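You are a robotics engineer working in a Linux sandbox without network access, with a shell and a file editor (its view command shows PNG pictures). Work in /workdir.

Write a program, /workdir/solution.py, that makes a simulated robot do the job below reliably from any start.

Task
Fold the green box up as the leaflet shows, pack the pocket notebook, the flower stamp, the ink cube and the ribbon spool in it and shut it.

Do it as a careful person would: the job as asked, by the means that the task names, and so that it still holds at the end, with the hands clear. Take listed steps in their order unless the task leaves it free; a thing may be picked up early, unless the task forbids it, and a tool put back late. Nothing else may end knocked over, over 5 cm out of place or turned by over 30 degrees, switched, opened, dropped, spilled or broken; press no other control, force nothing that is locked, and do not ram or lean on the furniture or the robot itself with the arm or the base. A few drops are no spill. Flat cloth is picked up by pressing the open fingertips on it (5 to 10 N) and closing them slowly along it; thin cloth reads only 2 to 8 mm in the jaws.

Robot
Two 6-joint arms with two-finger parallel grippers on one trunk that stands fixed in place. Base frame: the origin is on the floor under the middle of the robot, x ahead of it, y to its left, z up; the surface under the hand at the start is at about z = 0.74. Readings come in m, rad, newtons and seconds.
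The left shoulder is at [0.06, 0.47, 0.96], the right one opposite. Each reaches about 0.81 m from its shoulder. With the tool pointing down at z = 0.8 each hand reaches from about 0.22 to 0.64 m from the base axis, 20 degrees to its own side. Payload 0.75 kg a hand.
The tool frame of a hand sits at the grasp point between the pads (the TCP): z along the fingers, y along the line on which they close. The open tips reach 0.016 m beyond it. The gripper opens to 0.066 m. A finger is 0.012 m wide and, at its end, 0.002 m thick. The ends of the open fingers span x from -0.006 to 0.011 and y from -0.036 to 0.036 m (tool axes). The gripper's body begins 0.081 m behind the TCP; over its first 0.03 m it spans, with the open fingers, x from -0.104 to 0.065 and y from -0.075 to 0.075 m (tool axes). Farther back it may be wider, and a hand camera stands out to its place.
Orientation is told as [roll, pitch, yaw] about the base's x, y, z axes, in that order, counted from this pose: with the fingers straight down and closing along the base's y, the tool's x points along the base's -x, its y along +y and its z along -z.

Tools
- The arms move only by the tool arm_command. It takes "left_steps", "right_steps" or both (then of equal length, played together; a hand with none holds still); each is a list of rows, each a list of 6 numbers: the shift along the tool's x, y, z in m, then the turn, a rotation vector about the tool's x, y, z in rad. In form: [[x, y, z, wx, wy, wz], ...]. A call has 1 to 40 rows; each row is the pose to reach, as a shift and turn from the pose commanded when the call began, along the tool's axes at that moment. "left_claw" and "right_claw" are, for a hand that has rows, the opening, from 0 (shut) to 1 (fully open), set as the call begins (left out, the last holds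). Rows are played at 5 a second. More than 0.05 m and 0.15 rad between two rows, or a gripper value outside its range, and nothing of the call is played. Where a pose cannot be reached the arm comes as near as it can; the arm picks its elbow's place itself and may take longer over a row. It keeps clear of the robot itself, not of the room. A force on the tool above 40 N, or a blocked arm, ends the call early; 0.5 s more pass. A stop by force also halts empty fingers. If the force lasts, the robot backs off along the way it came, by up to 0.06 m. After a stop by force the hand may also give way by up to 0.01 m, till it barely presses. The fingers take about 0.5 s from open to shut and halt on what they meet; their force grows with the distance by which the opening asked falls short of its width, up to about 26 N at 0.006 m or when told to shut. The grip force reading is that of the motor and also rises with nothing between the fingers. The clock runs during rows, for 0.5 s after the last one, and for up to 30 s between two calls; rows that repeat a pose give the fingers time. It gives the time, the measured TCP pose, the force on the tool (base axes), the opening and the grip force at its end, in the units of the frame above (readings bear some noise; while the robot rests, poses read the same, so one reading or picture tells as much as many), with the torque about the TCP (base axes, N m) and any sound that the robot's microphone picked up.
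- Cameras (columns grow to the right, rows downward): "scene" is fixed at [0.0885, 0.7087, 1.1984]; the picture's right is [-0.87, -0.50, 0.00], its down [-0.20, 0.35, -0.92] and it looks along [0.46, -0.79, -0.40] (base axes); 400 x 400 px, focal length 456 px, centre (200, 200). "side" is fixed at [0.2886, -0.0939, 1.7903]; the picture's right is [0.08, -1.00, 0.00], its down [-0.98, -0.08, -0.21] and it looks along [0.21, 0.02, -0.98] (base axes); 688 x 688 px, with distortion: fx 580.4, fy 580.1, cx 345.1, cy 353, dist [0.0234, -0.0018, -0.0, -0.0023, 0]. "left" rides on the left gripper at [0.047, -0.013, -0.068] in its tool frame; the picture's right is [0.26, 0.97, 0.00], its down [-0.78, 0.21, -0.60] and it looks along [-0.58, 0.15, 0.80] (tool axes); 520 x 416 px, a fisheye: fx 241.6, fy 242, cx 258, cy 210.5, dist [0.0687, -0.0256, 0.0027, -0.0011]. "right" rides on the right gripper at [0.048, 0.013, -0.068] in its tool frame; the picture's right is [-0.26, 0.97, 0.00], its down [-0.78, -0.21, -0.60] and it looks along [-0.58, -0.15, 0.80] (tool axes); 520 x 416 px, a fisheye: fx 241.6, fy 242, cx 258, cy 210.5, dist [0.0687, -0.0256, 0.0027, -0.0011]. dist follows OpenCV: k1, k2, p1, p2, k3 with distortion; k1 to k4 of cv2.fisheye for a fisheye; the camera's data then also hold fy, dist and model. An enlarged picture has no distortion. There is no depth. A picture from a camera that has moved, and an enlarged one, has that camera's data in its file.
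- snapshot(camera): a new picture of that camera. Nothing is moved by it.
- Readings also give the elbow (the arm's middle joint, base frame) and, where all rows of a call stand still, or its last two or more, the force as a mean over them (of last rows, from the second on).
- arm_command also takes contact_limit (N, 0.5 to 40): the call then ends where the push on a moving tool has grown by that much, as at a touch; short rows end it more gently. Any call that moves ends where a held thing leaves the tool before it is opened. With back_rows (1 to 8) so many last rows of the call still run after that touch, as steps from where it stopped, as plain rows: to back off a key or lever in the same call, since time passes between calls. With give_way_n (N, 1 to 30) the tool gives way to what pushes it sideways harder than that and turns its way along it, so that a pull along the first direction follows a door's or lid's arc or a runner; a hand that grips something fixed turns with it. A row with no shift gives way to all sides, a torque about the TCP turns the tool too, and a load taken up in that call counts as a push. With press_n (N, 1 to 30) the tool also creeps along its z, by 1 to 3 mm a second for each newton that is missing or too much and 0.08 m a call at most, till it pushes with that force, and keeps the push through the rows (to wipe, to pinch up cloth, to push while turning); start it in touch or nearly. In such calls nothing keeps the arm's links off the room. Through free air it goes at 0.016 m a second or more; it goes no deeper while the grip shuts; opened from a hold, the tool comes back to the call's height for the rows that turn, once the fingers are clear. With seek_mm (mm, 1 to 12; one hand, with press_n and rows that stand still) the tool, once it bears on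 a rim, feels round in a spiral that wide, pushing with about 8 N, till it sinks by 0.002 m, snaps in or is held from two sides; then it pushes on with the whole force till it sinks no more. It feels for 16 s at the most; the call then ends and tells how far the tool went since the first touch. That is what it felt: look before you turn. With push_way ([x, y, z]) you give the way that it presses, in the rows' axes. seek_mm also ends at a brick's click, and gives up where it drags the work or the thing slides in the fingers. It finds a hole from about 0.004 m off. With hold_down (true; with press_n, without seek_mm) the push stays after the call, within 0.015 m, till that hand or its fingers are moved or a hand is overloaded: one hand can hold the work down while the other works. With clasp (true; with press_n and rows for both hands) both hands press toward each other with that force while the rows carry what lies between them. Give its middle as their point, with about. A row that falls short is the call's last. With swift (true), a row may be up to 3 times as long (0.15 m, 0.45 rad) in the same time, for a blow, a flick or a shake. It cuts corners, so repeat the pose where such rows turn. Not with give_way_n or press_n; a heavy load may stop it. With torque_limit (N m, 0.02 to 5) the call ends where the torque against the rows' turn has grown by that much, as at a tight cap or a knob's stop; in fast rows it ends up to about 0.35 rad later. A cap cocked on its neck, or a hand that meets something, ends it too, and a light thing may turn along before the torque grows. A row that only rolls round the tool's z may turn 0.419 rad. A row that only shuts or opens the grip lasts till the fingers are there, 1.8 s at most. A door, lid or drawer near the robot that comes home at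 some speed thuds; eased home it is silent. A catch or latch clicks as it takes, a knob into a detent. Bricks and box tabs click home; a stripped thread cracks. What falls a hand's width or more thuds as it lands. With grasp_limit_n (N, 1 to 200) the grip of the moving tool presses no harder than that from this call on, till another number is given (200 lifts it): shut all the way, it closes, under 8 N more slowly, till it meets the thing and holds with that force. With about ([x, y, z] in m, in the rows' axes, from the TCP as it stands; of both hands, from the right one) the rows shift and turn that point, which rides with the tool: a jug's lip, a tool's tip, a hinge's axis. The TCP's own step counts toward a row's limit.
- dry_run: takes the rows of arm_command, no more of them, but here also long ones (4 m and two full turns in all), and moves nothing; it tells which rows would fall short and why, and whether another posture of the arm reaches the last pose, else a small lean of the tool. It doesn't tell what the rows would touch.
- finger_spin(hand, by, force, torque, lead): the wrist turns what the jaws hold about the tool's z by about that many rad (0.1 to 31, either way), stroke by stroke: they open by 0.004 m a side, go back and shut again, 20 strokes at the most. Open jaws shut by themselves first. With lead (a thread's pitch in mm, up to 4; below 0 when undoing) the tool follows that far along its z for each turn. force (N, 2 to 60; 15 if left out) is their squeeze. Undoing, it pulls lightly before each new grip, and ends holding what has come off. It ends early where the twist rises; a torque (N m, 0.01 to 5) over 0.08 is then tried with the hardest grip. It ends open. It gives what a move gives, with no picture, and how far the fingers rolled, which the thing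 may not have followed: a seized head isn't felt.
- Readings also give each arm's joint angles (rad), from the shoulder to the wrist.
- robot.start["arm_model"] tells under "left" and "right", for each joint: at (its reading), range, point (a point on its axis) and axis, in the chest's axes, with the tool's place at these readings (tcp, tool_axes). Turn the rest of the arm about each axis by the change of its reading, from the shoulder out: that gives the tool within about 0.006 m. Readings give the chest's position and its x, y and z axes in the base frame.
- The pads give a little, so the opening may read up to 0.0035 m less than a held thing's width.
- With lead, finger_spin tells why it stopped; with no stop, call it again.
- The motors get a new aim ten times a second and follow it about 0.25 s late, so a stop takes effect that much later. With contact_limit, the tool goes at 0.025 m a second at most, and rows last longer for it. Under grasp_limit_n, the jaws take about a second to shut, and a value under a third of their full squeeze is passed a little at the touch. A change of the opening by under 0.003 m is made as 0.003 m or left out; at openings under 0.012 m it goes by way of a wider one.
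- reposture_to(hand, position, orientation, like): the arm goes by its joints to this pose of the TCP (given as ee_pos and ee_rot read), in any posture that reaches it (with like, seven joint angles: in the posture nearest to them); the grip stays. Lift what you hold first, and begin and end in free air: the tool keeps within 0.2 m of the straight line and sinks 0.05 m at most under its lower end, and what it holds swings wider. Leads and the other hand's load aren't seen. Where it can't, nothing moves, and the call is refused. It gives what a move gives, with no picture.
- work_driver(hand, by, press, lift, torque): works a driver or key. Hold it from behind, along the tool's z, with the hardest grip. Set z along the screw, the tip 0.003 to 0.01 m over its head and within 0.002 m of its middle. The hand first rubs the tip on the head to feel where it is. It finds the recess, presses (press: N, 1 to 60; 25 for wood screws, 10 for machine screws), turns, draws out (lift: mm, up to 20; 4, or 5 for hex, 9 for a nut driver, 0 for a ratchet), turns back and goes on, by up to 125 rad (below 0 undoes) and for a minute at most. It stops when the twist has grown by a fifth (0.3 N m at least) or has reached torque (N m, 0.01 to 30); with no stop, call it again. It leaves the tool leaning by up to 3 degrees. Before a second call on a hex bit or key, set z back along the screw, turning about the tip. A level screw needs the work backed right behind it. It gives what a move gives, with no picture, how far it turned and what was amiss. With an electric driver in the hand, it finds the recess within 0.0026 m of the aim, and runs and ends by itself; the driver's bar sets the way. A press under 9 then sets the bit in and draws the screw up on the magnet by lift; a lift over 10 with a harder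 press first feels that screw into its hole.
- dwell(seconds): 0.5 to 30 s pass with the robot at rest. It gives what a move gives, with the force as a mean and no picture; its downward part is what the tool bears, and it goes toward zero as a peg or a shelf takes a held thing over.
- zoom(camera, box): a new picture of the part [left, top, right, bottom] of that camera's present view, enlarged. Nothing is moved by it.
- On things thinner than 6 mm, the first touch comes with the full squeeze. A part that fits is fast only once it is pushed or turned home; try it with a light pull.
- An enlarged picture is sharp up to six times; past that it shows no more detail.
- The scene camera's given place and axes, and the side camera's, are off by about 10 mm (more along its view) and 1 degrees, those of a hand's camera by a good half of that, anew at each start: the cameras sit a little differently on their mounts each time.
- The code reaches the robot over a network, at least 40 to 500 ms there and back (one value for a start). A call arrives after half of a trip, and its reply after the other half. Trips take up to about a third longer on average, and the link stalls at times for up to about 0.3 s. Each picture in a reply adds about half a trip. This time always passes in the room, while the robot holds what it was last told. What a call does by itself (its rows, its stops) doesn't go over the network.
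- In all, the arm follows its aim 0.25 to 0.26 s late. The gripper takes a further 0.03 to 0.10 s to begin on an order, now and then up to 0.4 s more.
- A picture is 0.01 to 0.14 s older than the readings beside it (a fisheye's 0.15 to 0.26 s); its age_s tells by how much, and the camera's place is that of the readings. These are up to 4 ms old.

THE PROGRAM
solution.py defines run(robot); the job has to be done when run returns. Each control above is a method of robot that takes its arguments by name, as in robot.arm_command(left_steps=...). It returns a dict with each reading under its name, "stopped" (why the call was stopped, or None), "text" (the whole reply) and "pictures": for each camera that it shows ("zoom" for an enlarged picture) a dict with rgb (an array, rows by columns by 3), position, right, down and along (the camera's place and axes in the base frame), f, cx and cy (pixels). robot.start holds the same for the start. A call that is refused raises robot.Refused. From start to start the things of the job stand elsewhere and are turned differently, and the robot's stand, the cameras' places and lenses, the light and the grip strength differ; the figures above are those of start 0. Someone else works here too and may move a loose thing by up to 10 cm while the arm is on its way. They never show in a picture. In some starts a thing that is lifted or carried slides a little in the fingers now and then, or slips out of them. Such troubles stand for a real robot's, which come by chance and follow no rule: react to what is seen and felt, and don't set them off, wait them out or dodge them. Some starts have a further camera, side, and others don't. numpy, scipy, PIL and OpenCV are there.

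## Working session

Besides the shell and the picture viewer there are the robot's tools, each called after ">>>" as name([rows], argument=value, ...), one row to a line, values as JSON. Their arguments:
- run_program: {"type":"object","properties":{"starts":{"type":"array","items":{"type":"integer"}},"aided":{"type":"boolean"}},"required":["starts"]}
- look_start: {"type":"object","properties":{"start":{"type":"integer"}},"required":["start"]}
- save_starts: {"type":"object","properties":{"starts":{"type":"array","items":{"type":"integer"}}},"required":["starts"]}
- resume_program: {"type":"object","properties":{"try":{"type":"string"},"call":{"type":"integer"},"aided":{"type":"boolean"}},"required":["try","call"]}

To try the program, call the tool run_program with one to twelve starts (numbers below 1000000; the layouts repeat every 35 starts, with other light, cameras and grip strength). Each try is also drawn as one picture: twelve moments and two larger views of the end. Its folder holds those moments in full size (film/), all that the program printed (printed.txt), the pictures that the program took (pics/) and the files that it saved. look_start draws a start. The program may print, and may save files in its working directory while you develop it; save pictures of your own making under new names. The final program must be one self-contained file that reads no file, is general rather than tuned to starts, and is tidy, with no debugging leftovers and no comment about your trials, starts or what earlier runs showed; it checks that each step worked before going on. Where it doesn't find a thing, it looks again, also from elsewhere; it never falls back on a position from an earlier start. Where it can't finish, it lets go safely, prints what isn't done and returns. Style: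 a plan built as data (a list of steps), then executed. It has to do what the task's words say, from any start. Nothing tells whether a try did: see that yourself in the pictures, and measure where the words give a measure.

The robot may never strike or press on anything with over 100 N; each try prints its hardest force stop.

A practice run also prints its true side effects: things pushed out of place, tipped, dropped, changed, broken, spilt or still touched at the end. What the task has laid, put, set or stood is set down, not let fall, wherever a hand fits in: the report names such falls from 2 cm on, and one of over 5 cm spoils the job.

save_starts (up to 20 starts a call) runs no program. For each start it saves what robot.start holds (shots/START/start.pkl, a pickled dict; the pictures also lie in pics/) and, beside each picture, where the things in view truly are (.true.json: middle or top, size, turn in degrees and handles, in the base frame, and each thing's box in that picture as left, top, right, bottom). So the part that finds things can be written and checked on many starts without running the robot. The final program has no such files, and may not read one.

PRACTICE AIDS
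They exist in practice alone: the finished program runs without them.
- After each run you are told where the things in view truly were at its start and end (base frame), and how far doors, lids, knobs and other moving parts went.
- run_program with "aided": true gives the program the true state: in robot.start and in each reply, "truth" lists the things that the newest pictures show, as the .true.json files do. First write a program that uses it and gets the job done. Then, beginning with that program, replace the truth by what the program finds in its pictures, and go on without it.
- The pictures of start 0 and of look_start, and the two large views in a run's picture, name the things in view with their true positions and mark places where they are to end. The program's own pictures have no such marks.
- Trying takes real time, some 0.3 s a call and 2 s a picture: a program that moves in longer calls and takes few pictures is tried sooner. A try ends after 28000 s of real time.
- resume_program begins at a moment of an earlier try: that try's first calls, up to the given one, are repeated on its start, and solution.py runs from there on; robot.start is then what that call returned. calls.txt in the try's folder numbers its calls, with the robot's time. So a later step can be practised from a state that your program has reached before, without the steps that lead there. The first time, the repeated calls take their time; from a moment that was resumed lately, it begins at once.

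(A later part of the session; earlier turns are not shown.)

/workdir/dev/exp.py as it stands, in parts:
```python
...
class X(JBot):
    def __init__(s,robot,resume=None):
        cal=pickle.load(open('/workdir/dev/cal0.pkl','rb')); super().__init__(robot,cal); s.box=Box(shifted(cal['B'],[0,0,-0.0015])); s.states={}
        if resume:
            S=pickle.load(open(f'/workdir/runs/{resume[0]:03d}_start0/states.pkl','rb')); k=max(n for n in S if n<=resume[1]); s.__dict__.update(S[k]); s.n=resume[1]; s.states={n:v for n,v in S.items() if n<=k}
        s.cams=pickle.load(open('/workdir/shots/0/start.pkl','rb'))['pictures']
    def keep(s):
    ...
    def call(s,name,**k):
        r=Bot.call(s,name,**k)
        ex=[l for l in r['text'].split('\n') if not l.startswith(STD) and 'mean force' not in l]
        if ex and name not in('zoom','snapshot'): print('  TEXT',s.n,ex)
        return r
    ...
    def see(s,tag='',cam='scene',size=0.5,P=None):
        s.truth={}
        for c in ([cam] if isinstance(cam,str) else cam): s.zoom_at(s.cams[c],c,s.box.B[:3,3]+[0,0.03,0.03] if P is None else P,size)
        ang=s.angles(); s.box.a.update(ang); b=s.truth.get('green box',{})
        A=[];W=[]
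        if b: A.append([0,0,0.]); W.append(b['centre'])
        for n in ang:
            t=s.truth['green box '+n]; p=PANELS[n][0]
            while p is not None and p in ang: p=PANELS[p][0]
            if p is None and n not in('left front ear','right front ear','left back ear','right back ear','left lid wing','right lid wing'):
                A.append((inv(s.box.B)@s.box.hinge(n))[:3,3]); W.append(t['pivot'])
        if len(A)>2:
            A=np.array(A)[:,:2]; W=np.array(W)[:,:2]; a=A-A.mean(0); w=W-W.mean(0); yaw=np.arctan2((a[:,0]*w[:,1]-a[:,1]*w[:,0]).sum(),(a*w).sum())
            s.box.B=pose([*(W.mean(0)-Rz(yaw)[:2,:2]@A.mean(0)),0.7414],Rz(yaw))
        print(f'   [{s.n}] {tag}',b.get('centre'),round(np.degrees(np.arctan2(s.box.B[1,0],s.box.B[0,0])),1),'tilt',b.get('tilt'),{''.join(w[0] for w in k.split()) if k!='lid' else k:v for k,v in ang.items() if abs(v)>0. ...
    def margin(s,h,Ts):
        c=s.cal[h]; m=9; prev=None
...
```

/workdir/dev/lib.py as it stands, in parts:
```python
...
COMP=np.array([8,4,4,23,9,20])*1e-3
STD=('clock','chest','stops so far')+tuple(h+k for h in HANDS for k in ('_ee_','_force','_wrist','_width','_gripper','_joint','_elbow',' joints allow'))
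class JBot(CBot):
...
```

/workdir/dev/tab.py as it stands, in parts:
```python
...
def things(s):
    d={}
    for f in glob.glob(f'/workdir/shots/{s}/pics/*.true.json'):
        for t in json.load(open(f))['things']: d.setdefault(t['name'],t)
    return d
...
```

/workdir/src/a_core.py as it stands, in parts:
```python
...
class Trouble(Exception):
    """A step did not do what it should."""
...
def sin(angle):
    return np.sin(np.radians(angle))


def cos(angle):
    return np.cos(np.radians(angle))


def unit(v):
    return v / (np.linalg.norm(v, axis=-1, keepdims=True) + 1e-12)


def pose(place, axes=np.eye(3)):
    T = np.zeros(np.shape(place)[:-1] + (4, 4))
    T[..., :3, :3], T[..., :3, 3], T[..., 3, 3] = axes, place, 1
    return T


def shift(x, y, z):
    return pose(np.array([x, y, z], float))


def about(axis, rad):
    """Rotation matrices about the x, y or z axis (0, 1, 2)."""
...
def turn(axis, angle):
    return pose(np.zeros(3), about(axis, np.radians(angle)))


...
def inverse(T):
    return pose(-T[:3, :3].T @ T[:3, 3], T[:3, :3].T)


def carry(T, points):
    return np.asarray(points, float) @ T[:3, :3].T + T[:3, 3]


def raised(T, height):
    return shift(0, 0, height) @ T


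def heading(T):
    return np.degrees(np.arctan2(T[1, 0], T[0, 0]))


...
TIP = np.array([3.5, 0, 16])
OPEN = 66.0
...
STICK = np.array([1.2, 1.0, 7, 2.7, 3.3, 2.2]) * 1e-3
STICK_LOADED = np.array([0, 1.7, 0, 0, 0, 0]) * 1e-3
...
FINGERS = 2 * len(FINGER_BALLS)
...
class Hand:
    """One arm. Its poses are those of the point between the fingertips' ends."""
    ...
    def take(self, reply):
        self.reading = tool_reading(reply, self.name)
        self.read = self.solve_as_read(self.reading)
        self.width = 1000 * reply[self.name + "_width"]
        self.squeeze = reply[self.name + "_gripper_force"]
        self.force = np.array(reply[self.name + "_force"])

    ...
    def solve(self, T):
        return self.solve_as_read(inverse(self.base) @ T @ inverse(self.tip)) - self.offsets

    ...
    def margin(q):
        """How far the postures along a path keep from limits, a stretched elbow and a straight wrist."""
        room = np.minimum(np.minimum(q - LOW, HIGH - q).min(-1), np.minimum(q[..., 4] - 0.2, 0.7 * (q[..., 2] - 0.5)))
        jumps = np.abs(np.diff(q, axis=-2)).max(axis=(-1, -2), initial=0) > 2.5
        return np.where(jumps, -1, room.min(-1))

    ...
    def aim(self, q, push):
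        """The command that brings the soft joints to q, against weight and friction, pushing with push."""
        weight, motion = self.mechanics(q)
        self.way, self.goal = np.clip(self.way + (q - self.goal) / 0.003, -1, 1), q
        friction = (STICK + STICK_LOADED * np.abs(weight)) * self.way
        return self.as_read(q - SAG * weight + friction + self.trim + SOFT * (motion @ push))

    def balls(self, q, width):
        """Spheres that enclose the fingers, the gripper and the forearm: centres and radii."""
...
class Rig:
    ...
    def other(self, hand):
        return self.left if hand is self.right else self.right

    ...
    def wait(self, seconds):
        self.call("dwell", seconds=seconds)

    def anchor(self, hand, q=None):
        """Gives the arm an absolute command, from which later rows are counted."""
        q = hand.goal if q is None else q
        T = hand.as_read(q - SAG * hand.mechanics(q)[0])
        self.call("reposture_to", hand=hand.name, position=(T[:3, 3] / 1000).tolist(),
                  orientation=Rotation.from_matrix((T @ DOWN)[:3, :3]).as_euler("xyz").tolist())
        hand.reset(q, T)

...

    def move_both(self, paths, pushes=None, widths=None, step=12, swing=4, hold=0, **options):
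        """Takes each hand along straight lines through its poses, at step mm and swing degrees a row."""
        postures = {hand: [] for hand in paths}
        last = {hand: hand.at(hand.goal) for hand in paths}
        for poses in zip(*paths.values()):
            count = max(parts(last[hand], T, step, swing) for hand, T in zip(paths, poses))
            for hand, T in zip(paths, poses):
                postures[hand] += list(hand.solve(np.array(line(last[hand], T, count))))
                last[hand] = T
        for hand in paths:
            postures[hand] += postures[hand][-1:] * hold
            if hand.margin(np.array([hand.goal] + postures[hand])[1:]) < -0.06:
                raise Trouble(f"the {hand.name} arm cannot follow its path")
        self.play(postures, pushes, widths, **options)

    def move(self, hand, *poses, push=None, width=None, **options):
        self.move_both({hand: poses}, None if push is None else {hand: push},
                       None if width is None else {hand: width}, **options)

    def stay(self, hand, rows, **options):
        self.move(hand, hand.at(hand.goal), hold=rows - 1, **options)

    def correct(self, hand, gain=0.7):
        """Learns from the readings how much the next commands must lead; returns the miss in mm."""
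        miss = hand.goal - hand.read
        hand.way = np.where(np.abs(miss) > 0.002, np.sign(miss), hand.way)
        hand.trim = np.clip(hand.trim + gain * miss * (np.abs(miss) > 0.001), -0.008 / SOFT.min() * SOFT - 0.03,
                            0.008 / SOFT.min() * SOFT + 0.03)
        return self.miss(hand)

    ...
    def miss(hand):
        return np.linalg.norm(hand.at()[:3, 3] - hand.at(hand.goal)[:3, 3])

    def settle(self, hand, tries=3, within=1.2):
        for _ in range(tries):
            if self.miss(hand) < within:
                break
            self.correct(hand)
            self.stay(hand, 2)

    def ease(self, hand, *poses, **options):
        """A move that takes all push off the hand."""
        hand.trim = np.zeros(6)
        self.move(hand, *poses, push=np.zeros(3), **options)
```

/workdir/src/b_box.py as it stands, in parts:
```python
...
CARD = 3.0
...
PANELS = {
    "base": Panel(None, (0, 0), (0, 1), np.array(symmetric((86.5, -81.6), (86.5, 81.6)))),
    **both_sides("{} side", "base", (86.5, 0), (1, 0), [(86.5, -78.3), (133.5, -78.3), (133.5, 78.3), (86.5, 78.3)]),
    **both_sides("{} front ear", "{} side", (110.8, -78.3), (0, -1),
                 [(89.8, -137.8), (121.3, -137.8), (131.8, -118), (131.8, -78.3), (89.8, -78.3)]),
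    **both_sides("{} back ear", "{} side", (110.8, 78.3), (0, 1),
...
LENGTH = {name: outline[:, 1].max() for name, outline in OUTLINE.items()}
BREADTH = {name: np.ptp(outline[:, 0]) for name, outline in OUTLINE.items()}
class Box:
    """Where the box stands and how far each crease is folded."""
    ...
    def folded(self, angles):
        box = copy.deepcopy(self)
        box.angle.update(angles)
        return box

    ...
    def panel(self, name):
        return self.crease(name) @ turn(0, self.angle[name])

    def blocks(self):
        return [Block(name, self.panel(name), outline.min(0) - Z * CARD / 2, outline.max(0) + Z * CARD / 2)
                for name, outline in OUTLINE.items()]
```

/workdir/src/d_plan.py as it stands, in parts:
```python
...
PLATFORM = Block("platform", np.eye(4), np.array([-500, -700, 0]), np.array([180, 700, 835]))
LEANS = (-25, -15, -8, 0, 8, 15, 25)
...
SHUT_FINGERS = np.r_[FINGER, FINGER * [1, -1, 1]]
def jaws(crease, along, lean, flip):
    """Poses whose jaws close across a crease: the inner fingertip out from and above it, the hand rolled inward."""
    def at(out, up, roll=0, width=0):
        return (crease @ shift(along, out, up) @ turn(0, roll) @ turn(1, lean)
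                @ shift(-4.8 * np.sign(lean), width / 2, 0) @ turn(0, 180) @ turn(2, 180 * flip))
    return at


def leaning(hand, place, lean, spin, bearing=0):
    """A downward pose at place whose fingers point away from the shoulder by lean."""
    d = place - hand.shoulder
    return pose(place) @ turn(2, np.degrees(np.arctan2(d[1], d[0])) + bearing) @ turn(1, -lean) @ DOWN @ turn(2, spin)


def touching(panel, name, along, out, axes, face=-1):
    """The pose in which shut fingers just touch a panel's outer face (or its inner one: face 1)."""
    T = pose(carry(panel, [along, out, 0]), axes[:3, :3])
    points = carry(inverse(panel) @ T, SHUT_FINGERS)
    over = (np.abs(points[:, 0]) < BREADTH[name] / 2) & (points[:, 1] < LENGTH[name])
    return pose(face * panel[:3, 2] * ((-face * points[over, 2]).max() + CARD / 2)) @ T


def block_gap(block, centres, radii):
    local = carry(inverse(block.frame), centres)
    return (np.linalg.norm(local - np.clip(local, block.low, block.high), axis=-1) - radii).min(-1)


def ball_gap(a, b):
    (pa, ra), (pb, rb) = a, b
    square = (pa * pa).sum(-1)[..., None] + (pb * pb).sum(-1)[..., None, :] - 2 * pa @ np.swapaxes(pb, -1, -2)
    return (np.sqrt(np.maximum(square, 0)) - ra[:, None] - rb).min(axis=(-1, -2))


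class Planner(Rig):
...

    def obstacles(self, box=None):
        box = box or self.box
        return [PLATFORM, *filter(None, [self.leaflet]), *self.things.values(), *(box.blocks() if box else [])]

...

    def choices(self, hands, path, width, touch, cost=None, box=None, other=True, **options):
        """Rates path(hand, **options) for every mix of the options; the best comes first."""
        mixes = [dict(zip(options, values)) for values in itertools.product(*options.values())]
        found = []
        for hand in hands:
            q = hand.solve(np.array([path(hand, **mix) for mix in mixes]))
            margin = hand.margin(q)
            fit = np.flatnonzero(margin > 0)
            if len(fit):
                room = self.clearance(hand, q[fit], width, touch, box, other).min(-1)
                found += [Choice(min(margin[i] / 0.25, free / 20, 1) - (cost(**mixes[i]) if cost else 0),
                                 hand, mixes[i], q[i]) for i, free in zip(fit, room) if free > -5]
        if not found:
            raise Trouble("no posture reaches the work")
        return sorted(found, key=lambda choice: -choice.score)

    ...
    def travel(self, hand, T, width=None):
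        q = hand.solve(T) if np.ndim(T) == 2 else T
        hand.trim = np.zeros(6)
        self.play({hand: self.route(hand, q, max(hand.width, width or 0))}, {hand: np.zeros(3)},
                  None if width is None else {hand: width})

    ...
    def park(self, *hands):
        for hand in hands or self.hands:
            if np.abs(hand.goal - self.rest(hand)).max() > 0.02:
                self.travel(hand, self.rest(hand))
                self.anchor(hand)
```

```bash
cd /workdir/src && python3 - <<'E'
s=open('d_plan.py').read()
a=s.index('    def obstacles(self'); b=s.index('    def choices(self')
s=s[:a]+'''    def obstacles(self, boxes=None):
        boxes = boxes or filter(None, [self.box])
        return [PLATFORM, *filter(None, [self.leaflet]), *self.things.values(),
                *[block for box in boxes for block in box.blocks()]]

    def clearance(self, hand, q, width, touch=None, boxes=None, other=True):
        """The free room round the hand in each posture. The fingers may touch the table and what touch names."""
        centres, radii = hand.balls(q, width)
        fingers, body = (centres[..., :FINGERS, :], radii[:FINGERS]), (centres[..., FINGERS:, :], radii[FINGERS:])
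        low = (centres, radii) if touch is None else body
        room = (low[0][..., 2] - low[1]).min(-1) - self.table
        for block in self.obstacles(boxes):
            room = np.minimum(room, block_gap(block, *body))
            if touch is None:
                room = np.minimum(room, block_gap(block, *fingers))
            elif block.name not in touch:
                room = np.minimum(room, 2 * block_gap(block, *fingers) + 4)
        if other:
            second = self.other(hand)
            room = np.minimum(room, ball_gap((centres, radii), second.balls(second.goal, second.width)))
        return room

'''+s[b:]
s=s.replace("cost=None, box=None, other=True","cost=None, boxes=None, other=True").replace("width, touch, box, other).min","width, touch, boxes, other).min")
open('d_plan.py','w').write(s)
E
cat > e_fold.py <<'E'


# ---------------------------------------------------------------- folding

CREASE_MOMENT = 1.28  # N mm for each mm of a yielding crease
KEPT = 0.6            # the share of a fold that the card keeps once it has been held there


class Folder(Planner):
    def approach(self, hand, T, width):
        self.travel(hand, T, width)
        self.anchor(hand)

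    def with_holder(self, work, panel, spots, boxes):
        """Picks one of the ways to work, and lets the other hand press on a panel clear of it."""
        def path(hand, spot, lean, spin, bearing):
            T = leaning(hand, carry(self.box.panel(panel), [*spot, CARD / 2]), lean, spin, bearing)
            T = raised(T, T[2, 3] - carry(T, SHUT_FINGERS)[:, 2].min())
            return [raised(T, 75), T]

        best = None
        for hand in self.hands:
            ways = [way for way in work if way.hand is not hand][:40]
            try:
                holds = self.choices([hand], path, 0, [panel], lambda spot, lean, spin, bearing: 0.004 * lean, boxes,
                                     False, spot=spots, lean=(10, 20, 30, 40), spin=range(0, 360, 45),
                                     bearing=(-30, 0, 30))[:400] if ways else []
            except Trouble:
                continue
            for way in ways:
                holder = hand.balls(np.array([hold.postures[1] for hold in holds])[:, None], 0)
                gaps = ball_gap(holder, way.hand.balls(way.postures, way.options.get("width", 10))).min(-1)
                scores = way.score + np.array([hold.score for hold in holds]) + 2 * np.minimum(gaps / 25 - 1, 0)
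                i = np.argmax(np.where(gaps > 0, scores, -99))
                if gaps[i] > 0 and (best is None or scores[i] > best[0]):
                    best = scores[i], way, holds[i], gaps[i]
        if best is None:
            raise Trouble("the two hands do not fit together at the box")
        _, way, hold, gap = best
        self.note("pair", way, hold, gap)
        self.park(way.hand)
        above, down = path(hold.hand, **hold.options)
        self.approach(hold.hand, above, 0)
        self.move(hold.hand, raised(down, 5), step=20)
        self.settle(hold.hand, 2, 2)
        self.press(hold.hand, down, 16)
        return way

    def press(self, hand, T, force):
        self.move(hand, T, step=2, push=-3 * Z)
        self.stay(hand, 3, push=-0.6 * force * Z)
        self.stay(hand, 3, push=-force * Z)

    def let_up(self, hand, height=75):
        self.ease(hand, hand.at(hand.goal), hold=2)
        self.move(hand, raised(hand.at(hand.goal), height), step=20)

    def pinch(self, hand, grip, length, angle, dip):
        """Presses one fingertip down behind a crease, closes the other on the panel's edge and rolls it up."""
        def at(roll, width, up=CARD / 2):
            return grip(-7, up + 0.02 * max(roll, 0), roll, width)

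        span = length * cos(angle)
        dip = -1 if angle > 4 else dip
        self.move(hand, at(dip, span + 12, 7), width=span + 12)
        self.settle(hand)
        self.press(hand, at(dip, span + 12), 18)
        self.stay(hand, 4, width=span - 10, grasp_limit_n=10)
        held = min(hand.width, span + 7)
        self.note("squeeze", hand.width - length, hand.squeeze, hand.force[2])
        self.move(hand, *[at(roll, held) for roll in [*np.linspace(dip, 1, 10)[1:], 3, 6, 10]])
        self.move(hand, *[at(roll, held - 0.05 * roll) for roll in np.linspace(10, 46, 8)[1:]], swing=6, hold=12)
        self.note("top", hand.width - length, hand.squeeze, hand.force[2])
        self.ease(hand, at(46, span + 15, 5), width=span + 15, hold=1)

    def start_fold(self, name, along):
        """Brings a flat panel off the table; returns the hand and its way of gripping."""
        def path(hand, along, lean, flip):
            grip = jaws(self.box.crease(name), along, lean, flip)
            return [grip(-9, 80, 0, 58), *[grip(-9, 1.5, roll, 58) for roll in (-3, 20, 46)], grip(0, 32), grip(-14, 29, 26)]

        children = [n for n, p in PANELS.items() if p.parent == name and n == "inner wall"]
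        length = LENGTH[name] + sum(LENGTH[n] - 2.8 for n in children)
        way = self.choices(self.hands, path, 50, [name, PANELS[name].parent, *children, "base"],
                           lambda along, lean, flip: 0.012 * abs(lean) + 0.001 * abs(along), other=False,
                           along=along, lean=LEANS, flip=(0, 1))[0]
        self.note("start", way)
        hand = way.hand
        self.park(self.other(hand))
        self.approach(hand, way.postures[0], OPEN)
        for dip in (-2.4, -3, -1.6, -2.4, -3, None):
            angle = sum(self.box.angle[n] for n in [name, *children])
            if angle > 15:
                return hand, way.options
            if dip is None:
                raise Trouble(f"the {name} does not come off the table")
            self.pinch(hand, jaws(self.box.crease(name), **way.options), length, angle, dip)
            self.look(name)

    def clamp(self, hand, name, options):
        """Closes the jaws on a panel whose edge is off the table, which stands it up; returns the grip's height."""
        grip, length, angle = jaws(self.box.crease(name), **options), LENGTH[name], self.box.angle[name]
        span, rise = length * cos(angle), length * sin(angle)
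        self.move(hand, grip(-9, 6, 20, span + 18), grip(-2, 2.5, -2, span + 10), width=span + 10)
        self.move(hand, *[grip(length * cos(t) - rise * cos(t) / sin(t) / 2, length * sin(t) - rise + 2)
                          for t in np.linspace(angle, 90, 7)], width=0, grasp_limit_n=200, hold=2)
        self.note("clamp", hand.width)
        self.box.angle[name] = 90
        return length - rise + 2

    def bend(self, hand, name, options, height):
        """Leans a clamped panel inward for a while and lets it go where it will stay."""
        grip = jaws(self.box.crease(name), **options)

        def at(angle):
            return grip(height * cos(angle), height * sin(angle), angle - 90)

        self.move(hand, *map(at, np.linspace(90, 114, 4)), push=-3 * Z, hold=25)
        self.ease(hand, *map(at, np.linspace(114, 70, 6)))
        self.stay(hand, 3, width=30)
        self.box.angle[name] = 65
        self.move(hand, hand.at(hand.goal) @ shift(0, 0, -20), raised(hand.at(hand.goal), 60), step=20)

    def sweep(self, name, goal, along, holder, spots):
        """Pushes a panel over with the fingertips, far enough past goal that it comes to rest there."""
        crease, start, out = self.box.crease(name), self.box.angle[name], min(LENGTH[name] - 10, 38)
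        over = min(goal / KEPT + 1, 165)

        def at(hand, angle, along, lean, spin):
            return touching(crease @ turn(0, angle), name, along, out, leaning(hand, crease[:3, 3], lean, spin))

        def path(hand, **options):
            first = at(hand, start - 16, **options)
            return [raised(first, 55), first, *[at(hand, angle, **options) for angle in ((start + over) / 2, over)]]

        way = self.with_holder(self.choices(self.hands, path, 0, [name, PANELS[name].parent],
                                            lambda along, lean, spin: 0.006 * lean + 0.002 * abs(along), other=False,
                                            along=along, lean=(0, 10, 20, 30), spin=range(0, 360, 45)),
                               holder, spots, [self.box, self.box.folded({name: over})])
        hand = way.hand
        self.approach(hand, way.postures[0], 0)
        self.move(hand, at(hand, start - 16, **way.options), step=15)
        self.settle(hand, 2, 2)
        load = CREASE_MOMENT * BREADTH[name] / out
        angles = np.linspace(start, over, int((over - start) / 6) + 2)
        for stretch in np.array_split(angles, 4):
            self.move(hand, *[at(hand, angle, **way.options) for angle in stretch],
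                      push=load * (crease @ turn(0, stretch[-1]))[:3, 2])
            self.note("lag", self.correct(hand, 0.5))
        self.settle(hand, 4, 1)
        self.look(f"held, miss {self.miss(hand):.1f}")
        self.wait(10)
        self.ease(hand, *[at(hand, angle, **way.options) for angle in np.linspace(over, goal - 14, 10)])
        self.box.angle[name] = goal
        self.let_up(hand, 55)
        self.let_up(self.other(hand))
        self.look(name)
E
cat > /workdir/dev/h.py <<'E'
import pickle,sys,os,traceback,time
for _f in ('a_core.py','b_box.py','d_plan.py','e_fold.py'): exec(compile(open('/workdir/src/'+_f).read(),_f,'exec'))
np.set_printoptions(precision=1,suppress=True,linewidth=200)
def short(n): return n if n=='lid' else ''.join(w[0] for w in n.split())
def fmt(x):
    if isinstance(x,Choice): return f'{x.hand.name[0]} {x.score:.2f} {x.options}'
    if isinstance(x,float): return f'{x:.1f}'
    return str(x)
class Dev(Folder):
    def __init__(s,robot,resume=None):
        super().__init__(robot); s.n=0; s.states={}; s.truth={}
        cal=pickle.load(open('/workdir/dev/cal0.pkl','rb'))
        def mm(T): T=T.copy(); T[:3,3]*=1000; return T
        for h in s.hands: c=cal[h.name]; h.offsets=c['dq']; h.base=mm(c['base']); h.tip=mm(c['tool'])@pose(TIP)
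        s.box=Box(raised(mm(cal['B']),-1.5)); s.cams=pickle.load(open('/workdir/shots/0/start.pkl','rb'))['pictures']
        if resume:
            S=pickle.load(open(f'/workdir/runs/{resume[0]:03d}_start0/states.pkl','rb')); k=max(n for n in S if n<=resume[1]); s.n=resume[1]; s.states={n:v for n,v in S.items() if n<=k}
            hs,s.box.place,s.box.angle=copy.deepcopy(S[k])
            for h,v in zip(s.hands,hs): h.goal,h.sent,h.way,h.trim,h.push=v
        else:
            for h in s.hands: s.anchor(h)
    def keep(s):
        s.states[s.n]=copy.deepcopy(([(h.goal,h.sent,h.way,h.trim,h.push) for h in s.hands],s.box.place,s.box.angle))
    def dump(s): s.keep(); pickle.dump(s.states,open('states.pkl','wb'))
    def call(s,control,**k):
        s.n+=1; r=super().call(control,**k)
        for t in (r.get('truth') or []): s.truth[t['name']]=t
        STD=('clock','chest','stops so far')+tuple(h+k for h in ('left','right') for k in ('_ee_','_force','_wrist','_width','_gripper','_joint','_elbow',' joints allow'))
        ex=[l for l in r['text'].split('\n') if not l.startswith(STD) and 'mean force' not in l]
        if ex and control not in('zoom','snapshot'): print('\n  TEXT',s.n,ex)
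        return r
    def play(s,*a,**k): super().play(*a,**k); s.keep()
    def anchor(s,*a): super().anchor(*a); s.keep()
    def note(s,*a): print(*map(fmt,a),end=' | ')
    def zoom_at(s,name,P,size):
        cam=s.cams[name]; d=np.array(P)/1e3-cam['position']; z=d@cam['along']; u=cam['cx']+cam['f']*(d@cam['right'])/z; v=cam['cy']+cam['f']*(d@cam['down'])/z
        w=cam['f']*size/1e3/z/2; H,W=cam['rgb'].shape[:2]; w=min(w,W/2,H/2); u=np.clip(u,w,W-w); v=np.clip(v,w,H-w)
        return s.call('zoom',camera=name,box=[int(u-w),int(v-w),int(u+w),int(v+w)])
    def look(s,tag='',cams=('side','scene'),size=520,at=(0,50,30)):
        s.truth={}
        for c in cams:
            if c in('left','right'): s.call('snapshot',camera=c)
            else: s.zoom_at(c,carry(s.box.place,at),size)
        ang={k.replace('green box ',''):t['now'] for k,t in s.truth.items() if 'now' in t}; s.box.angle.update(ang); b=s.truth.get('green box',{}); A=[];W=[]
        if b: A.append([0,0,0.]); W.append(b['centre'])
        for n in ang:
            p=PANELS[n].parent
            while p in ang: p=PANELS[p].parent
            if p=='base' and 'ear' not in n and 'wing' not in n: A.append((inverse(s.box.place)@s.box.crease(n))[:3,3]); W.append(s.truth['green box '+n]['pivot'])
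        if len(A)>2:
            A=np.array(A)[:,:2]; W=np.array(W)[:,:2]*1e3; a=A-A.mean(0); w=W-W.mean(0); yaw=np.arctan2((a[:,0]*w[:,1]-a[:,1]*w[:,0]).sum(),(a*w).sum())
            s.box.place=pose(np.r_[W.mean(0)-about(2,yaw)[:2,:2]@A.mean(0),741.4],about(2,yaw))
        print(f'\n [{s.n}] {tag}',s.box.place[:2,3],f'{heading(s.box.place):.1f}','tilt',b.get('tilt'),' '.join(f'{short(k)}={v:.0f}' for k,v in ang.items() if abs(v)>1.4)); s.keep()
    def where(s,hand,T=None,tag=''):
        T=s.box.place if T is None else T; print(f'{tag} {hand.name[0]} tip',(inverse(T)@hand.at())[:3,3],'miss',f'{s.miss(hand):.1f}','F',hand.force,f'w {hand.width:.1f} g {hand.squeeze}',end=' | ')
def trial(fn,resume=None):
    def run(robot):
        b=Dev(robot,resume)
        try: fn(b)
        except Exception: traceback.print_exc(limit=-3,file=sys.stdout); b.look('failed')
        b.dump()
    return run
E
cat > /workdir/solution.py <<'E'
import sys
sys.path.insert(0,'/workdir/dev')
from h import *
SP=[(x,y) for x in (-25,0,25) for y in (-55,55)]
def go(b):
    b.park(); b.look()
    h,o=b.start_fold('left side',(-20,0,20)); r=b.clamp(h,'left side',o)
    G=inverse(b.box.place)@h.at(h.goal); b.box.place=shift(395,-100,741.4); b.move(h,b.box.place@G,step=8); b.look('moved')
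    b.bend(h,'left side',o,r); b.look()
    h,o=b.start_fold('right side',(-40,-20,0,20,40)); r=b.clamp(h,'right side',o); b.bend(h,'right side',o,r); b.park(); b.look()
    for n in ('left side','right side'): b.sweep(n,91,(-40,-20,0,20,40),'base',SP)
    for n in ('left front ear','right front ear','left back ear','right back ear'): b.sweep(n,88,(8*np.sign(b.box.crease(n)[2,0]),),'base',SP+[(0,0)])
    b.park(); b.look()
run=trial(go)
E
```

```text
(no output)
```

>>> run_program(starts=[0], aided=true)

```text
start 0: the program ran to its end; ended at 56 s after 30 calls; force stops 0; side effects: kit box left side is still touched; picture: runs/042_start0/film.png
truly, at the start (base frame, m): green box middle [0.487, -0.109, 0.741], turned -1.0 degrees; pocket notebook middle [0.627, 0.297, 0.748], turned -35.0 degrees; green box inside top [0.487, -0.107, 0.743], turned -1.0 degrees; flower stamp middle [0.43, 0.277, 0.75], turned 10.0 degrees; ink cube middle [0.37, -0.438, 0.75], turned -88.0 degrees; ribbon spool middle [0.558, -0.429, 0.749], turned -169.0 degrees; green box left front ear middle [0.376, -0.215, 0.741], turned to -0.0 degrees (shut 90.0, open 0.0); green box left side middle [0.377, -0.108, 0.741], turned to 0.0 degrees (shut 90.0, open 0.0); green box front wall middle [0.486, -0.214, 0.741], turned to -0.0 degrees (shut 90.0, open 0.0); green box wall top middle [0.486, -0.241, 0.741], turned to -0.0 degrees (shut 90.0, open 0.0); green box inner wall middle [0.485, -0.268, 0.741], turned to 0.0 degrees (shut 90.0, open 0.0); green box left lid wing middle [0.39, 0.101, 0.741], turned to 0.0 degrees (shut 90.0, open 0.0); green box left back ear middle [0.379, -0.003, 0.741], turned to 0.0 degrees (shut 90.0, open 0.0); green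 box back wall middle [0.489, -0.004, 0.741], turned to -0.0 degrees (shut 90.0, open 0.0); green box right front ear middle [0.596, -0.218, 0.741], turned to -0.0 degrees (shut 90.0, open 0.0); green box lid middle [0.49, 0.096, 0.741], turned to 0.0 degrees (shut 90.0, open 0.0)
truly, at the end (base frame, m): green box middle [0.398, -0.1, 0.741], turned 0.0 degrees; pocket notebook middle [0.627, 0.297, 0.748], turned -35.0 degrees; green box inside top [0.398, -0.098, 0.743], turned 0.0 degrees; flower stamp middle [0.43, 0.277, 0.75], turned 10.0 degrees; ink cube middle [0.37, -0.438, 0.75], turned -88.0 degrees; ribbon spool middle [0.558, -0.429, 0.749], turned -169.0 degrees; green box left side middle [0.321, -0.1, 0.763], turned to 114.3 degrees (shut 90.0, open 0.0); green box left front ear middle [0.322, -0.208, 0.763], turned to -0.1 degrees (shut 90.0, open 0.0); green box front wall middle [0.399, -0.205, 0.742], turned to 0.5 degrees (shut 90.0, open 0.0); green box wall top middle [0.399, -0.232, 0.742], turned to -0.1 degrees (shut 90.0, open 0.0); green box left back ear middle [0.321, 0.004, 0.763], turned to 0.0 degrees (shut 90.0, open 0.0); green box back wall middle [0.398, 0.005, 0.741], turned to 0.0 degrees (shut 90.0, open 0.0); green box inner wall middle [0.399, -0.258, 0.742], turned to -0.0 degrees (shut 90.0, open 0.0); green box right side middle [0.508, -0.099, 0.742], turned to 0.5 degrees (shut 90.0, open 0.0); green box right front ear middle [0.509, -0.207, 0.742], turned to 0.3 degrees (shut 90.0, open 0.0); green box right back ear middle [0.508, 0.005, 0.742], turned to 1.1 degrees (shut 90.0, open 0.0)
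truly, parts that move: green box left front ear turns from 90 (shut) to 0 (open) degrees: -0 at the start, -0.1 to -0 on the way, -0.1 at the end; green box left side turns from 90 (shut) to 0 (open) degrees: 0 at the start, 0 to 114.3 on the way, 114.3 at the end; green box front wall turns from 90 (shut) to 0 (open) degrees: -0 at the start, -0 to 0.5 on the way, 0.5 at the end; green box wall top turns from 90 (shut) to 0 (open) degrees: -0 at the start, -0.1 to -0 on the way, -0.1 at the end; green box inner wall turns from 90 (shut) to 0 (open) degrees: 0 at the start, 0 to 0 on the way, -0 at the end; green box left lid wing turns from 90 (shut) to 0 (open) degrees: 0 at the start, 0 to 0.2 on the way, 0.2 at the end; green box left back ear turns from 90 (shut) to 0 (open) degrees: 0 at the start, 0 to 0.1 on the way, 0 at the end; green box back wall turns from 90 (shut) to 0 (open) degrees: -0 at the start, -0.5 to 1 on the way, 0 at the end

 [8]  [ 487.3 -109.1] -0.8 tilt 0 
start r 0.52 {'along': -20, 'lean': -25, 'flip': 0} | squeeze 4.8 7.6 26.1 | top -2.0 11.6 24.1 | 
 [22] left side [ 491.8 -112.6] -2.9 tilt 2 ls=23
clamp 2.0 | 
 [27] moved [ 398.8 -100.5] 0.2 tilt 0 ls=88
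Traceback (most recent call last):
  File "a_core.py", line 320, in ease
  File "a_core.py", line 292, in move
  File "a_core.py", line 288, in move_both
h.Trouble: the right arm cannot follow its path

 [30] failed [398.4 -99.6] 0.3 tilt 0 ls=114
```

```bash
cd /workdir; python3 - <<'E'
import sys; sys.path.insert(0,'dev')
from h import *
np.set_printoptions(precision=2)
st=pickle.load(open('shots/0/start.pkl','rb')); h=Hand('right',st)
b=Box(shift(398,-100,741.4)); g=jaws(b.crease('left side'),-20,-25,0)
for a in (114,90,70): 
    q=h.solve(g(30*cos(a),30*sin(a),a-90)); print(q,h.margin(q[None]))
E
```

```text
[0.65 0.63 1.76 0.75 0.96 1.8 ] 0.590179047340869
[0.8  0.44 2.06 0.77 0.44 1.7 ] 0.2366427676304359
[ 0.98  0.38  2.25 -2.68  0.05 -1.14] -0.15022770906082228
```

```bash
cd /workdir/src && python3 - <<'E'
s=open('e_fold.py').read()
s=s.replace("""np.linspace(114, 70, 6)))
        self.stay(hand, 3, width=30)
        self.box.angle[name] = 65
        self.move(hand, hand.at(hand.goal) @ shift(0, 0, -20), raised(hand.at(hand.goal), 60), step=20)
""","""np.linspace(114, 88, 4)))
        self.move(hand, grip(-3, height, 0, 30), width=30, hold=2)
        self.box.angle[name] = 65
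        self.move(hand, grip(-3, 85, 0, 30), step=20)
""")
open('e_fold.py','w').write(s)
E
```

```text
(no output)
```

>>> run_program(starts=[0], aided=true)

```text
start 0: the program ran to its end; ended at 35 s after 20 calls; force stops 1, the hardest at 40 N; side effects: kit box is still touched; kit box left side is still touched; picture: runs/043_start0/film.png
truly, at the start (base frame, m): green box middle [0.487, -0.109, 0.741], turned -1.0 degrees; pocket notebook middle [0.627, 0.297, 0.748], turned -35.0 degrees; green box inside top [0.487, -0.107, 0.743], turned -1.0 degrees; flower stamp middle [0.43, 0.277, 0.75], turned 10.0 degrees; ink cube middle [0.37, -0.438, 0.75], turned -88.0 degrees; ribbon spool middle [0.558, -0.429, 0.749], turned -169.0 degrees; green box left front ear middle [0.376, -0.215, 0.741], turned to -0.0 degrees (shut 90.0, open 0.0); green box left side middle [0.377, -0.108, 0.741], turned to 0.0 degrees (shut 90.0, open 0.0); green box front wall middle [0.486, -0.214, 0.741], turned to -0.0 degrees (shut 90.0, open 0.0); green box wall top middle [0.486, -0.241, 0.741], turned to -0.0 degrees (shut 90.0, open 0.0); green box inner wall middle [0.485, -0.268, 0.741], turned to 0.0 degrees (shut 90.0, open 0.0); green box left lid wing middle [0.39, 0.101, 0.741], turned to 0.0 degrees (shut 90.0, open 0.0); green box left back ear middle [0.379, -0.003, 0.741], turned to 0.0 degrees (shut 90.0, open 0.0); green box back wall middle [0.489, -0.004, 0.741], turned to -0.0 degrees (shut 90.0, open 0.0); green box right front ear middle [0.596, -0.218, 0.741], turned to -0.0 degrees (shut 90.0, open 0.0); green box lid middle [0.49, 0.096, 0.741], turned to 0.0 degrees (shut 90.0, open 0.0)
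truly, at the end (base frame, m): green box middle [0.486, -0.108, 0.741], turned -1.0 degrees; pocket notebook middle [0.627, 0.297, 0.748], turned -35.0 degrees; green box inside top [0.486, -0.106, 0.743], turned -1.0 degrees; flower stamp middle [0.43, 0.277, 0.75], turned 10.0 degrees; ink cube middle [0.37, -0.438, 0.75], turned -88.0 degrees; ribbon spool middle [0.558, -0.429, 0.749], turned -169.0 degrees; green box left side middle [0.383, -0.107, 0.759], turned to 46.9 degrees (shut 90.0, open 0.0); green box left front ear middle [0.382, -0.214, 0.759], turned to 0.0 degrees (shut 90.0, open 0.0); green box front wall middle [0.485, -0.213, 0.742], turned to 0.4 degrees (shut 90.0, open 0.0); green box left back ear middle [0.385, -0.002, 0.759], turned to 0.1 degrees (shut 90.0, open 0.0); green box wall top middle [0.485, -0.24, 0.742], turned to -0.0 degrees (shut 90.0, open 0.0); green box back wall middle [0.487, -0.003, 0.742], turned to 0.1 degrees (shut 90.0, open 0.0); green box inner wall middle [0.484, -0.267, 0.742], turned to -0.0 degrees (shut 90.0, open 0.0); green box right side middle [0.596, -0.109, 0.741], turned to -0.0 degrees (shut 90.0, open 0.0); green box right front ear middle [0.595, -0.217, 0.742], turned to 0.0 degrees (shut 90.0, open 0.0); green box left lid wing middle [0.388, 0.101, 0.742], turned to 0.1 degrees (shut 90.0, open 0.0)
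truly, parts that move: green box left front ear turns from 90 (shut) to 0 (open) degrees: -0 at the start, -0 to -0 on the way, 0 at the end; green box left side turns from 90 (shut) to 0 (open) degrees: 0 at the start, 0 to 46.9 on the way, 46.9 at the end; green box front wall turns from 90 (shut) to 0 (open) degrees: -0 at the start, -0 to 0.4 on the way, 0.4 at the end; green box wall top turns from 90 (shut) to 0 (open) degrees: -0 at the start, -0 to -0 on the way, -0 at the end; green box inner wall turns from 90 (shut) to 0 (open) degrees: 0 at the start, 0 to 0 on the way, -0 at the end; green box left lid wing turns from 90 (shut) to 0 (open) degrees: 0 at the start, 0 to 0.1 on the way, 0.1 at the end; green box left back ear turns from 90 (shut) to 0 (open) degrees: 0 at the start, 0 to 0.1 on the way, 0.1 at the end; green box back wall turns from 90 (shut) to 0 (open) degrees: -0 at the start, -0 to 0.1 on the way, 0.1 at the end

 [8]  [ 487.3 -109.1] -0.8 tilt 0 
start r 0.52 {'along': -20, 'lean': -25, 'flip': 0} | squeeze 5.4 9.7 24.6 | 
  TEXT 18 ['stopped in row 9 (right hand): the force on the tool passed its limit at 40 N (the readings are from after the stop); the commanded pose is now the measured one']
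Traceback (most recent call last):
  File "a_core.py", line 289, in move_both
  File "/workdir/dev/h.py", line 32, in play
    def play(s,*a,**k): super().play(*a,**k); s.keep()
                        ~~~~~~~~~~~~^^^^^^^^
  File "a_core.py", line 274, in play
h.Trouble: the arm stopped: stopped in row 9 (right hand): the force on the tool passed its limit at 40 N (the readings are from after the stop); the commanded pose is now the measured one

 [20] failed [ 486.3 -108. ] -0.6 tilt 0 ls=47
```

```bash
cd /workdir/src && python3 - <<'E'
s=open('e_fold.py').read()
s=s.replace("""swing=6, hold=12)""","""swing=4,
                  push=-13 * Z, hold=10)""")
s=s.replace("""            self.pinch(hand, jaws(self.box.crease(name), **way.options), length, angle, dip)
""","""            try:
                self.pinch(hand, jaws(self.box.crease(name), **way.options), length, angle, dip)
            except Trouble:
                self.stay(hand, 3, width=OPEN)
                self.move(hand, raised(hand.at(), 40))
                self.anchor(hand)
""")
open('e_fold.py','w').write(s)
E
```

```text
(no output)
```

>>> run_program(starts=[0], aided=true)

```text
start 0: the program ran to its end; ended at 186 s after 92 calls; force stops 0; side effects: none; picture: runs/044_start0/film.png
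truly, at the start (base frame, m): green box middle [0.487, -0.109, 0.741], turned -1.0 degrees; pocket notebook middle [0.627, 0.297, 0.748], turned -35.0 degrees; green box inside top [0.487, -0.107, 0.743], turned -1.0 degrees; flower stamp middle [0.43, 0.277, 0.75], turned 10.0 degrees; ink cube middle [0.37, -0.438, 0.75], turned -88.0 degrees; ribbon spool middle [0.558, -0.429, 0.749], turned -169.0 degrees; green box left front ear middle [0.376, -0.215, 0.741], turned to -0.0 degrees (shut 90.0, open 0.0); green box left side middle [0.377, -0.108, 0.741], turned to 0.0 degrees (shut 90.0, open 0.0); green box front wall middle [0.486, -0.214, 0.741], turned to -0.0 degrees (shut 90.0, open 0.0); green box wall top middle [0.486, -0.241, 0.741], turned to -0.0 degrees (shut 90.0, open 0.0); green box inner wall middle [0.485, -0.268, 0.741], turned to 0.0 degrees (shut 90.0, open 0.0); green box left lid wing middle [0.39, 0.101, 0.741], turned to 0.0 degrees (shut 90.0, open 0.0); green box left back ear middle [0.379, -0.003, 0.741], turned to 0.0 degrees (shut 90.0, open 0.0); green box back wall middle [0.489, -0.004, 0.741], turned to -0.0 degrees (shut 90.0, open 0.0); green box right front ear middle [0.596, -0.218, 0.741], turned to -0.0 degrees (shut 90.0, open 0.0); green box lid middle [0.49, 0.096, 0.741], turned to 0.0 degrees (shut 90.0, open 0.0)
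truly, at the end (base frame, m): green box middle [0.361, -0.109, 0.742], turned -6.0 degrees; pocket notebook middle [0.627, 0.297, 0.748], turned -35.0 degrees; green box inside top [0.361, -0.107, 0.743], turned -6.0 degrees; flower stamp middle [0.43, 0.277, 0.75], turned 10.0 degrees; ink cube middle [0.37, -0.438, 0.75], turned -88.0 degrees; ribbon spool middle [0.558, -0.429, 0.749], turned -169.0 degrees; green box right side middle [0.47, -0.119, 0.744], turned to 7.0 degrees (shut 90.0, open 0.0); green box right front ear middle [0.459, -0.226, 0.744], turned to 0.2 degrees (shut 90.0, open 0.0); green box front wall middle [0.35, -0.213, 0.742], turned to 0.2 degrees (shut 90.0, open 0.0); green box wall top middle [0.348, -0.24, 0.742], turned to -0.1 degrees (shut 90.0, open 0.0); green box right back ear middle [0.48, -0.015, 0.745], turned to 0.4 degrees (shut 90.0, open 0.0); green box inner wall middle [0.345, -0.266, 0.742], turned to -0.0 degrees (shut 90.0, open 0.0); green box back wall middle [0.371, -0.004, 0.741], turned to -0.0 degrees (shut 90.0, open 0.0); green box left side middle [0.264, -0.099, 0.763], turned to 63.9 degrees (shut 90.0, open 0.0); green box left front ear middle [0.254, -0.206, 0.763], turned to -0.1 degrees (shut 90.0, open 0.0); green box left back ear middle [0.274, 0.005, 0.763], turned to 0.0 degrees (shut 90.0, open 0.0)
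truly, parts that move: green box left front ear turns from 90 (shut) to 0 (open) degrees: -0 at the start, -0.1 to -0 on the way, -0.1 at the end; green box left side turns from 90 (shut) to 0 (open) degrees: 0 at the start, 0 to 113.1 on the way, 63.9 at the end; green box front wall turns from 90 (shut) to 0 (open) degrees: -0 at the start, -0 to 0.3 on the way, 0.2 at the end; green box wall top turns from 90 (shut) to 0 (open) degrees: -0 at the start, -0.1 to -0 on the way, -0.1 at the end; green box inner wall turns from 90 (shut) to 0 (open) degrees: 0 at the start, 0 to 0 on the way, -0 at the end; green box left lid wing turns from 90 (shut) to 0 (open) degrees: 0 at the start, 0 to 0.1 on the way, 0.1 at the end; green box left back ear turns from 90 (shut) to 0 (open) degrees: 0 at the start, 0 to 0.1 on the way, 0 at the end; green box back wall turns from 90 (shut) to 0 (open) degrees: -0 at the start, -1 to 0.4 on the way, -0 at the end

 [8]  [ 487.3 -109.1] -0.8 tilt 0 
start r 0.52 {'along': -20, 'lean': -25, 'flip': 0} | squeeze 5.2 9.5 25.0 | top -3.6 10.1 20.7 | 
 [20] left side [ 491.4 -105.7] -0.2 tilt 0 ls=21
clamp 2.0 | 
 [25] moved [ 398.  -102.6] -0.9 tilt 1 ls=88

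 [31]  [ 391.4 -104.3] -1.0 tilt 0 ls=65
start r 0.93 {'along': 40, 'lean': 0, 'flip': 0} | squeeze 5.8 9.8 26.8 | top -12.2 0.0 16.3 | 
 [44] right side [ 386.6 -106.2] -1.6 tilt 2 rs=5 ls=65
squeeze 4.6 9.6 27.5 | top -10.8 0.1 15.8 | 
 [55] right side [ 377.6 -106.8] -2.5 tilt 0 rs=5 ls=64
squeeze 7.8 10.0 25.4 | top -11.8 0.2 14.9 | 
 [65] right side [ 372.9 -107.7] -3.5 tilt 0 rs=7 ls=64
squeeze 7.0 10.2 28.2 | top -11.4 0.0 14.8 | 
 [78] right side [ 365.1 -108.3] -4.9 tilt 0 rs=6 ls=64
squeeze 6.6 10.3 26.2 | top -12.8 0.1 11.7 | 
 [90] right side [ 360.7 -108.6] -5.7 tilt 0 rs=7 ls=64
Traceback (most recent call last):
  File "/workdir/dev/h.py", line 59, in run
    try: fn(b)
         ~~^^^
  File "solution.py", line 10, in go
    h,o=b.start_fold('right side',(-40,-20,0,20,40)); r=b.clamp(h,'right side',o); b.bend(h,'right side',o,r); b.park(); b.look()
        ~~~~~~~~~~~~^^^^^^^^^^^^^^^^^^^^^^^^^^^^^^^^
  File "e_fold.py", line 97, in start_fold
h.Trouble: the right side does not come off the table

 [92] failed [ 360.7 -108.6] -5.7 tilt 0 rs=7 ls=64
```

```bash
cd /workdir/src && python3 - <<'E'
s=open('a_core.py').read()
s=s.replace("""        friction = (STICK + STICK_LOADED * np.abs(weight)) * self.way
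""","""        friction = (STICK + STICK_LOADED * np.abs(weight - motion @ push)) * self.way
""")
open('a_core.py','w').write(s)
s=open('e_fold.py').read()
a=s.index("        self.press(hand, at(dip, span + 12), 18)"); b=s.index('        self.note("top"')
s=s[:a]+'''        self.press(hand, at(dip, span + 12), 21)
        inward = unit(grip(-1, 0)[:3, 3] - grip(0, 0)[:3, 3])
        self.stay(hand, 4, width=span - 10, grasp_limit_n=10, push=4 * inward - 21 * Z)
        held = min(hand.width, span + 7)
        self.note("squeeze", hand.width - length, hand.squeeze, hand.force[2])
        for rolls in ([*np.linspace(dip, 1, 7)[1:], 2, 3.5, 5, 6.5, 8, 10], np.arange(12, 23, 2), np.arange(24, 35, 2)):
            self.move(hand, *[at(roll, held - 0.05 * roll) for roll in rolls])
            self.note(int(rolls[-1]), hand.width - length, hand.squeeze, hand.force[2])
        self.move(hand, at(46, held - 2.3), swing=2, push=2 * inward - 17 * Z, hold=10)
'''+s[b:]
open('e_fold.py','w').write(s)
E
cd ..; python3 - <<'E'
s=open('solution.py').read()
a=s.index("    b.park(); b.look()\n"); b=s.index("    h,o=b.start_fold('right side'")
s=s[:a]+s[b:]
s=s.replace("run=trial(go)","run=trial(go,(44,31))")
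open('solution.py','w').write(s)
E
```

```text
(no output)
```

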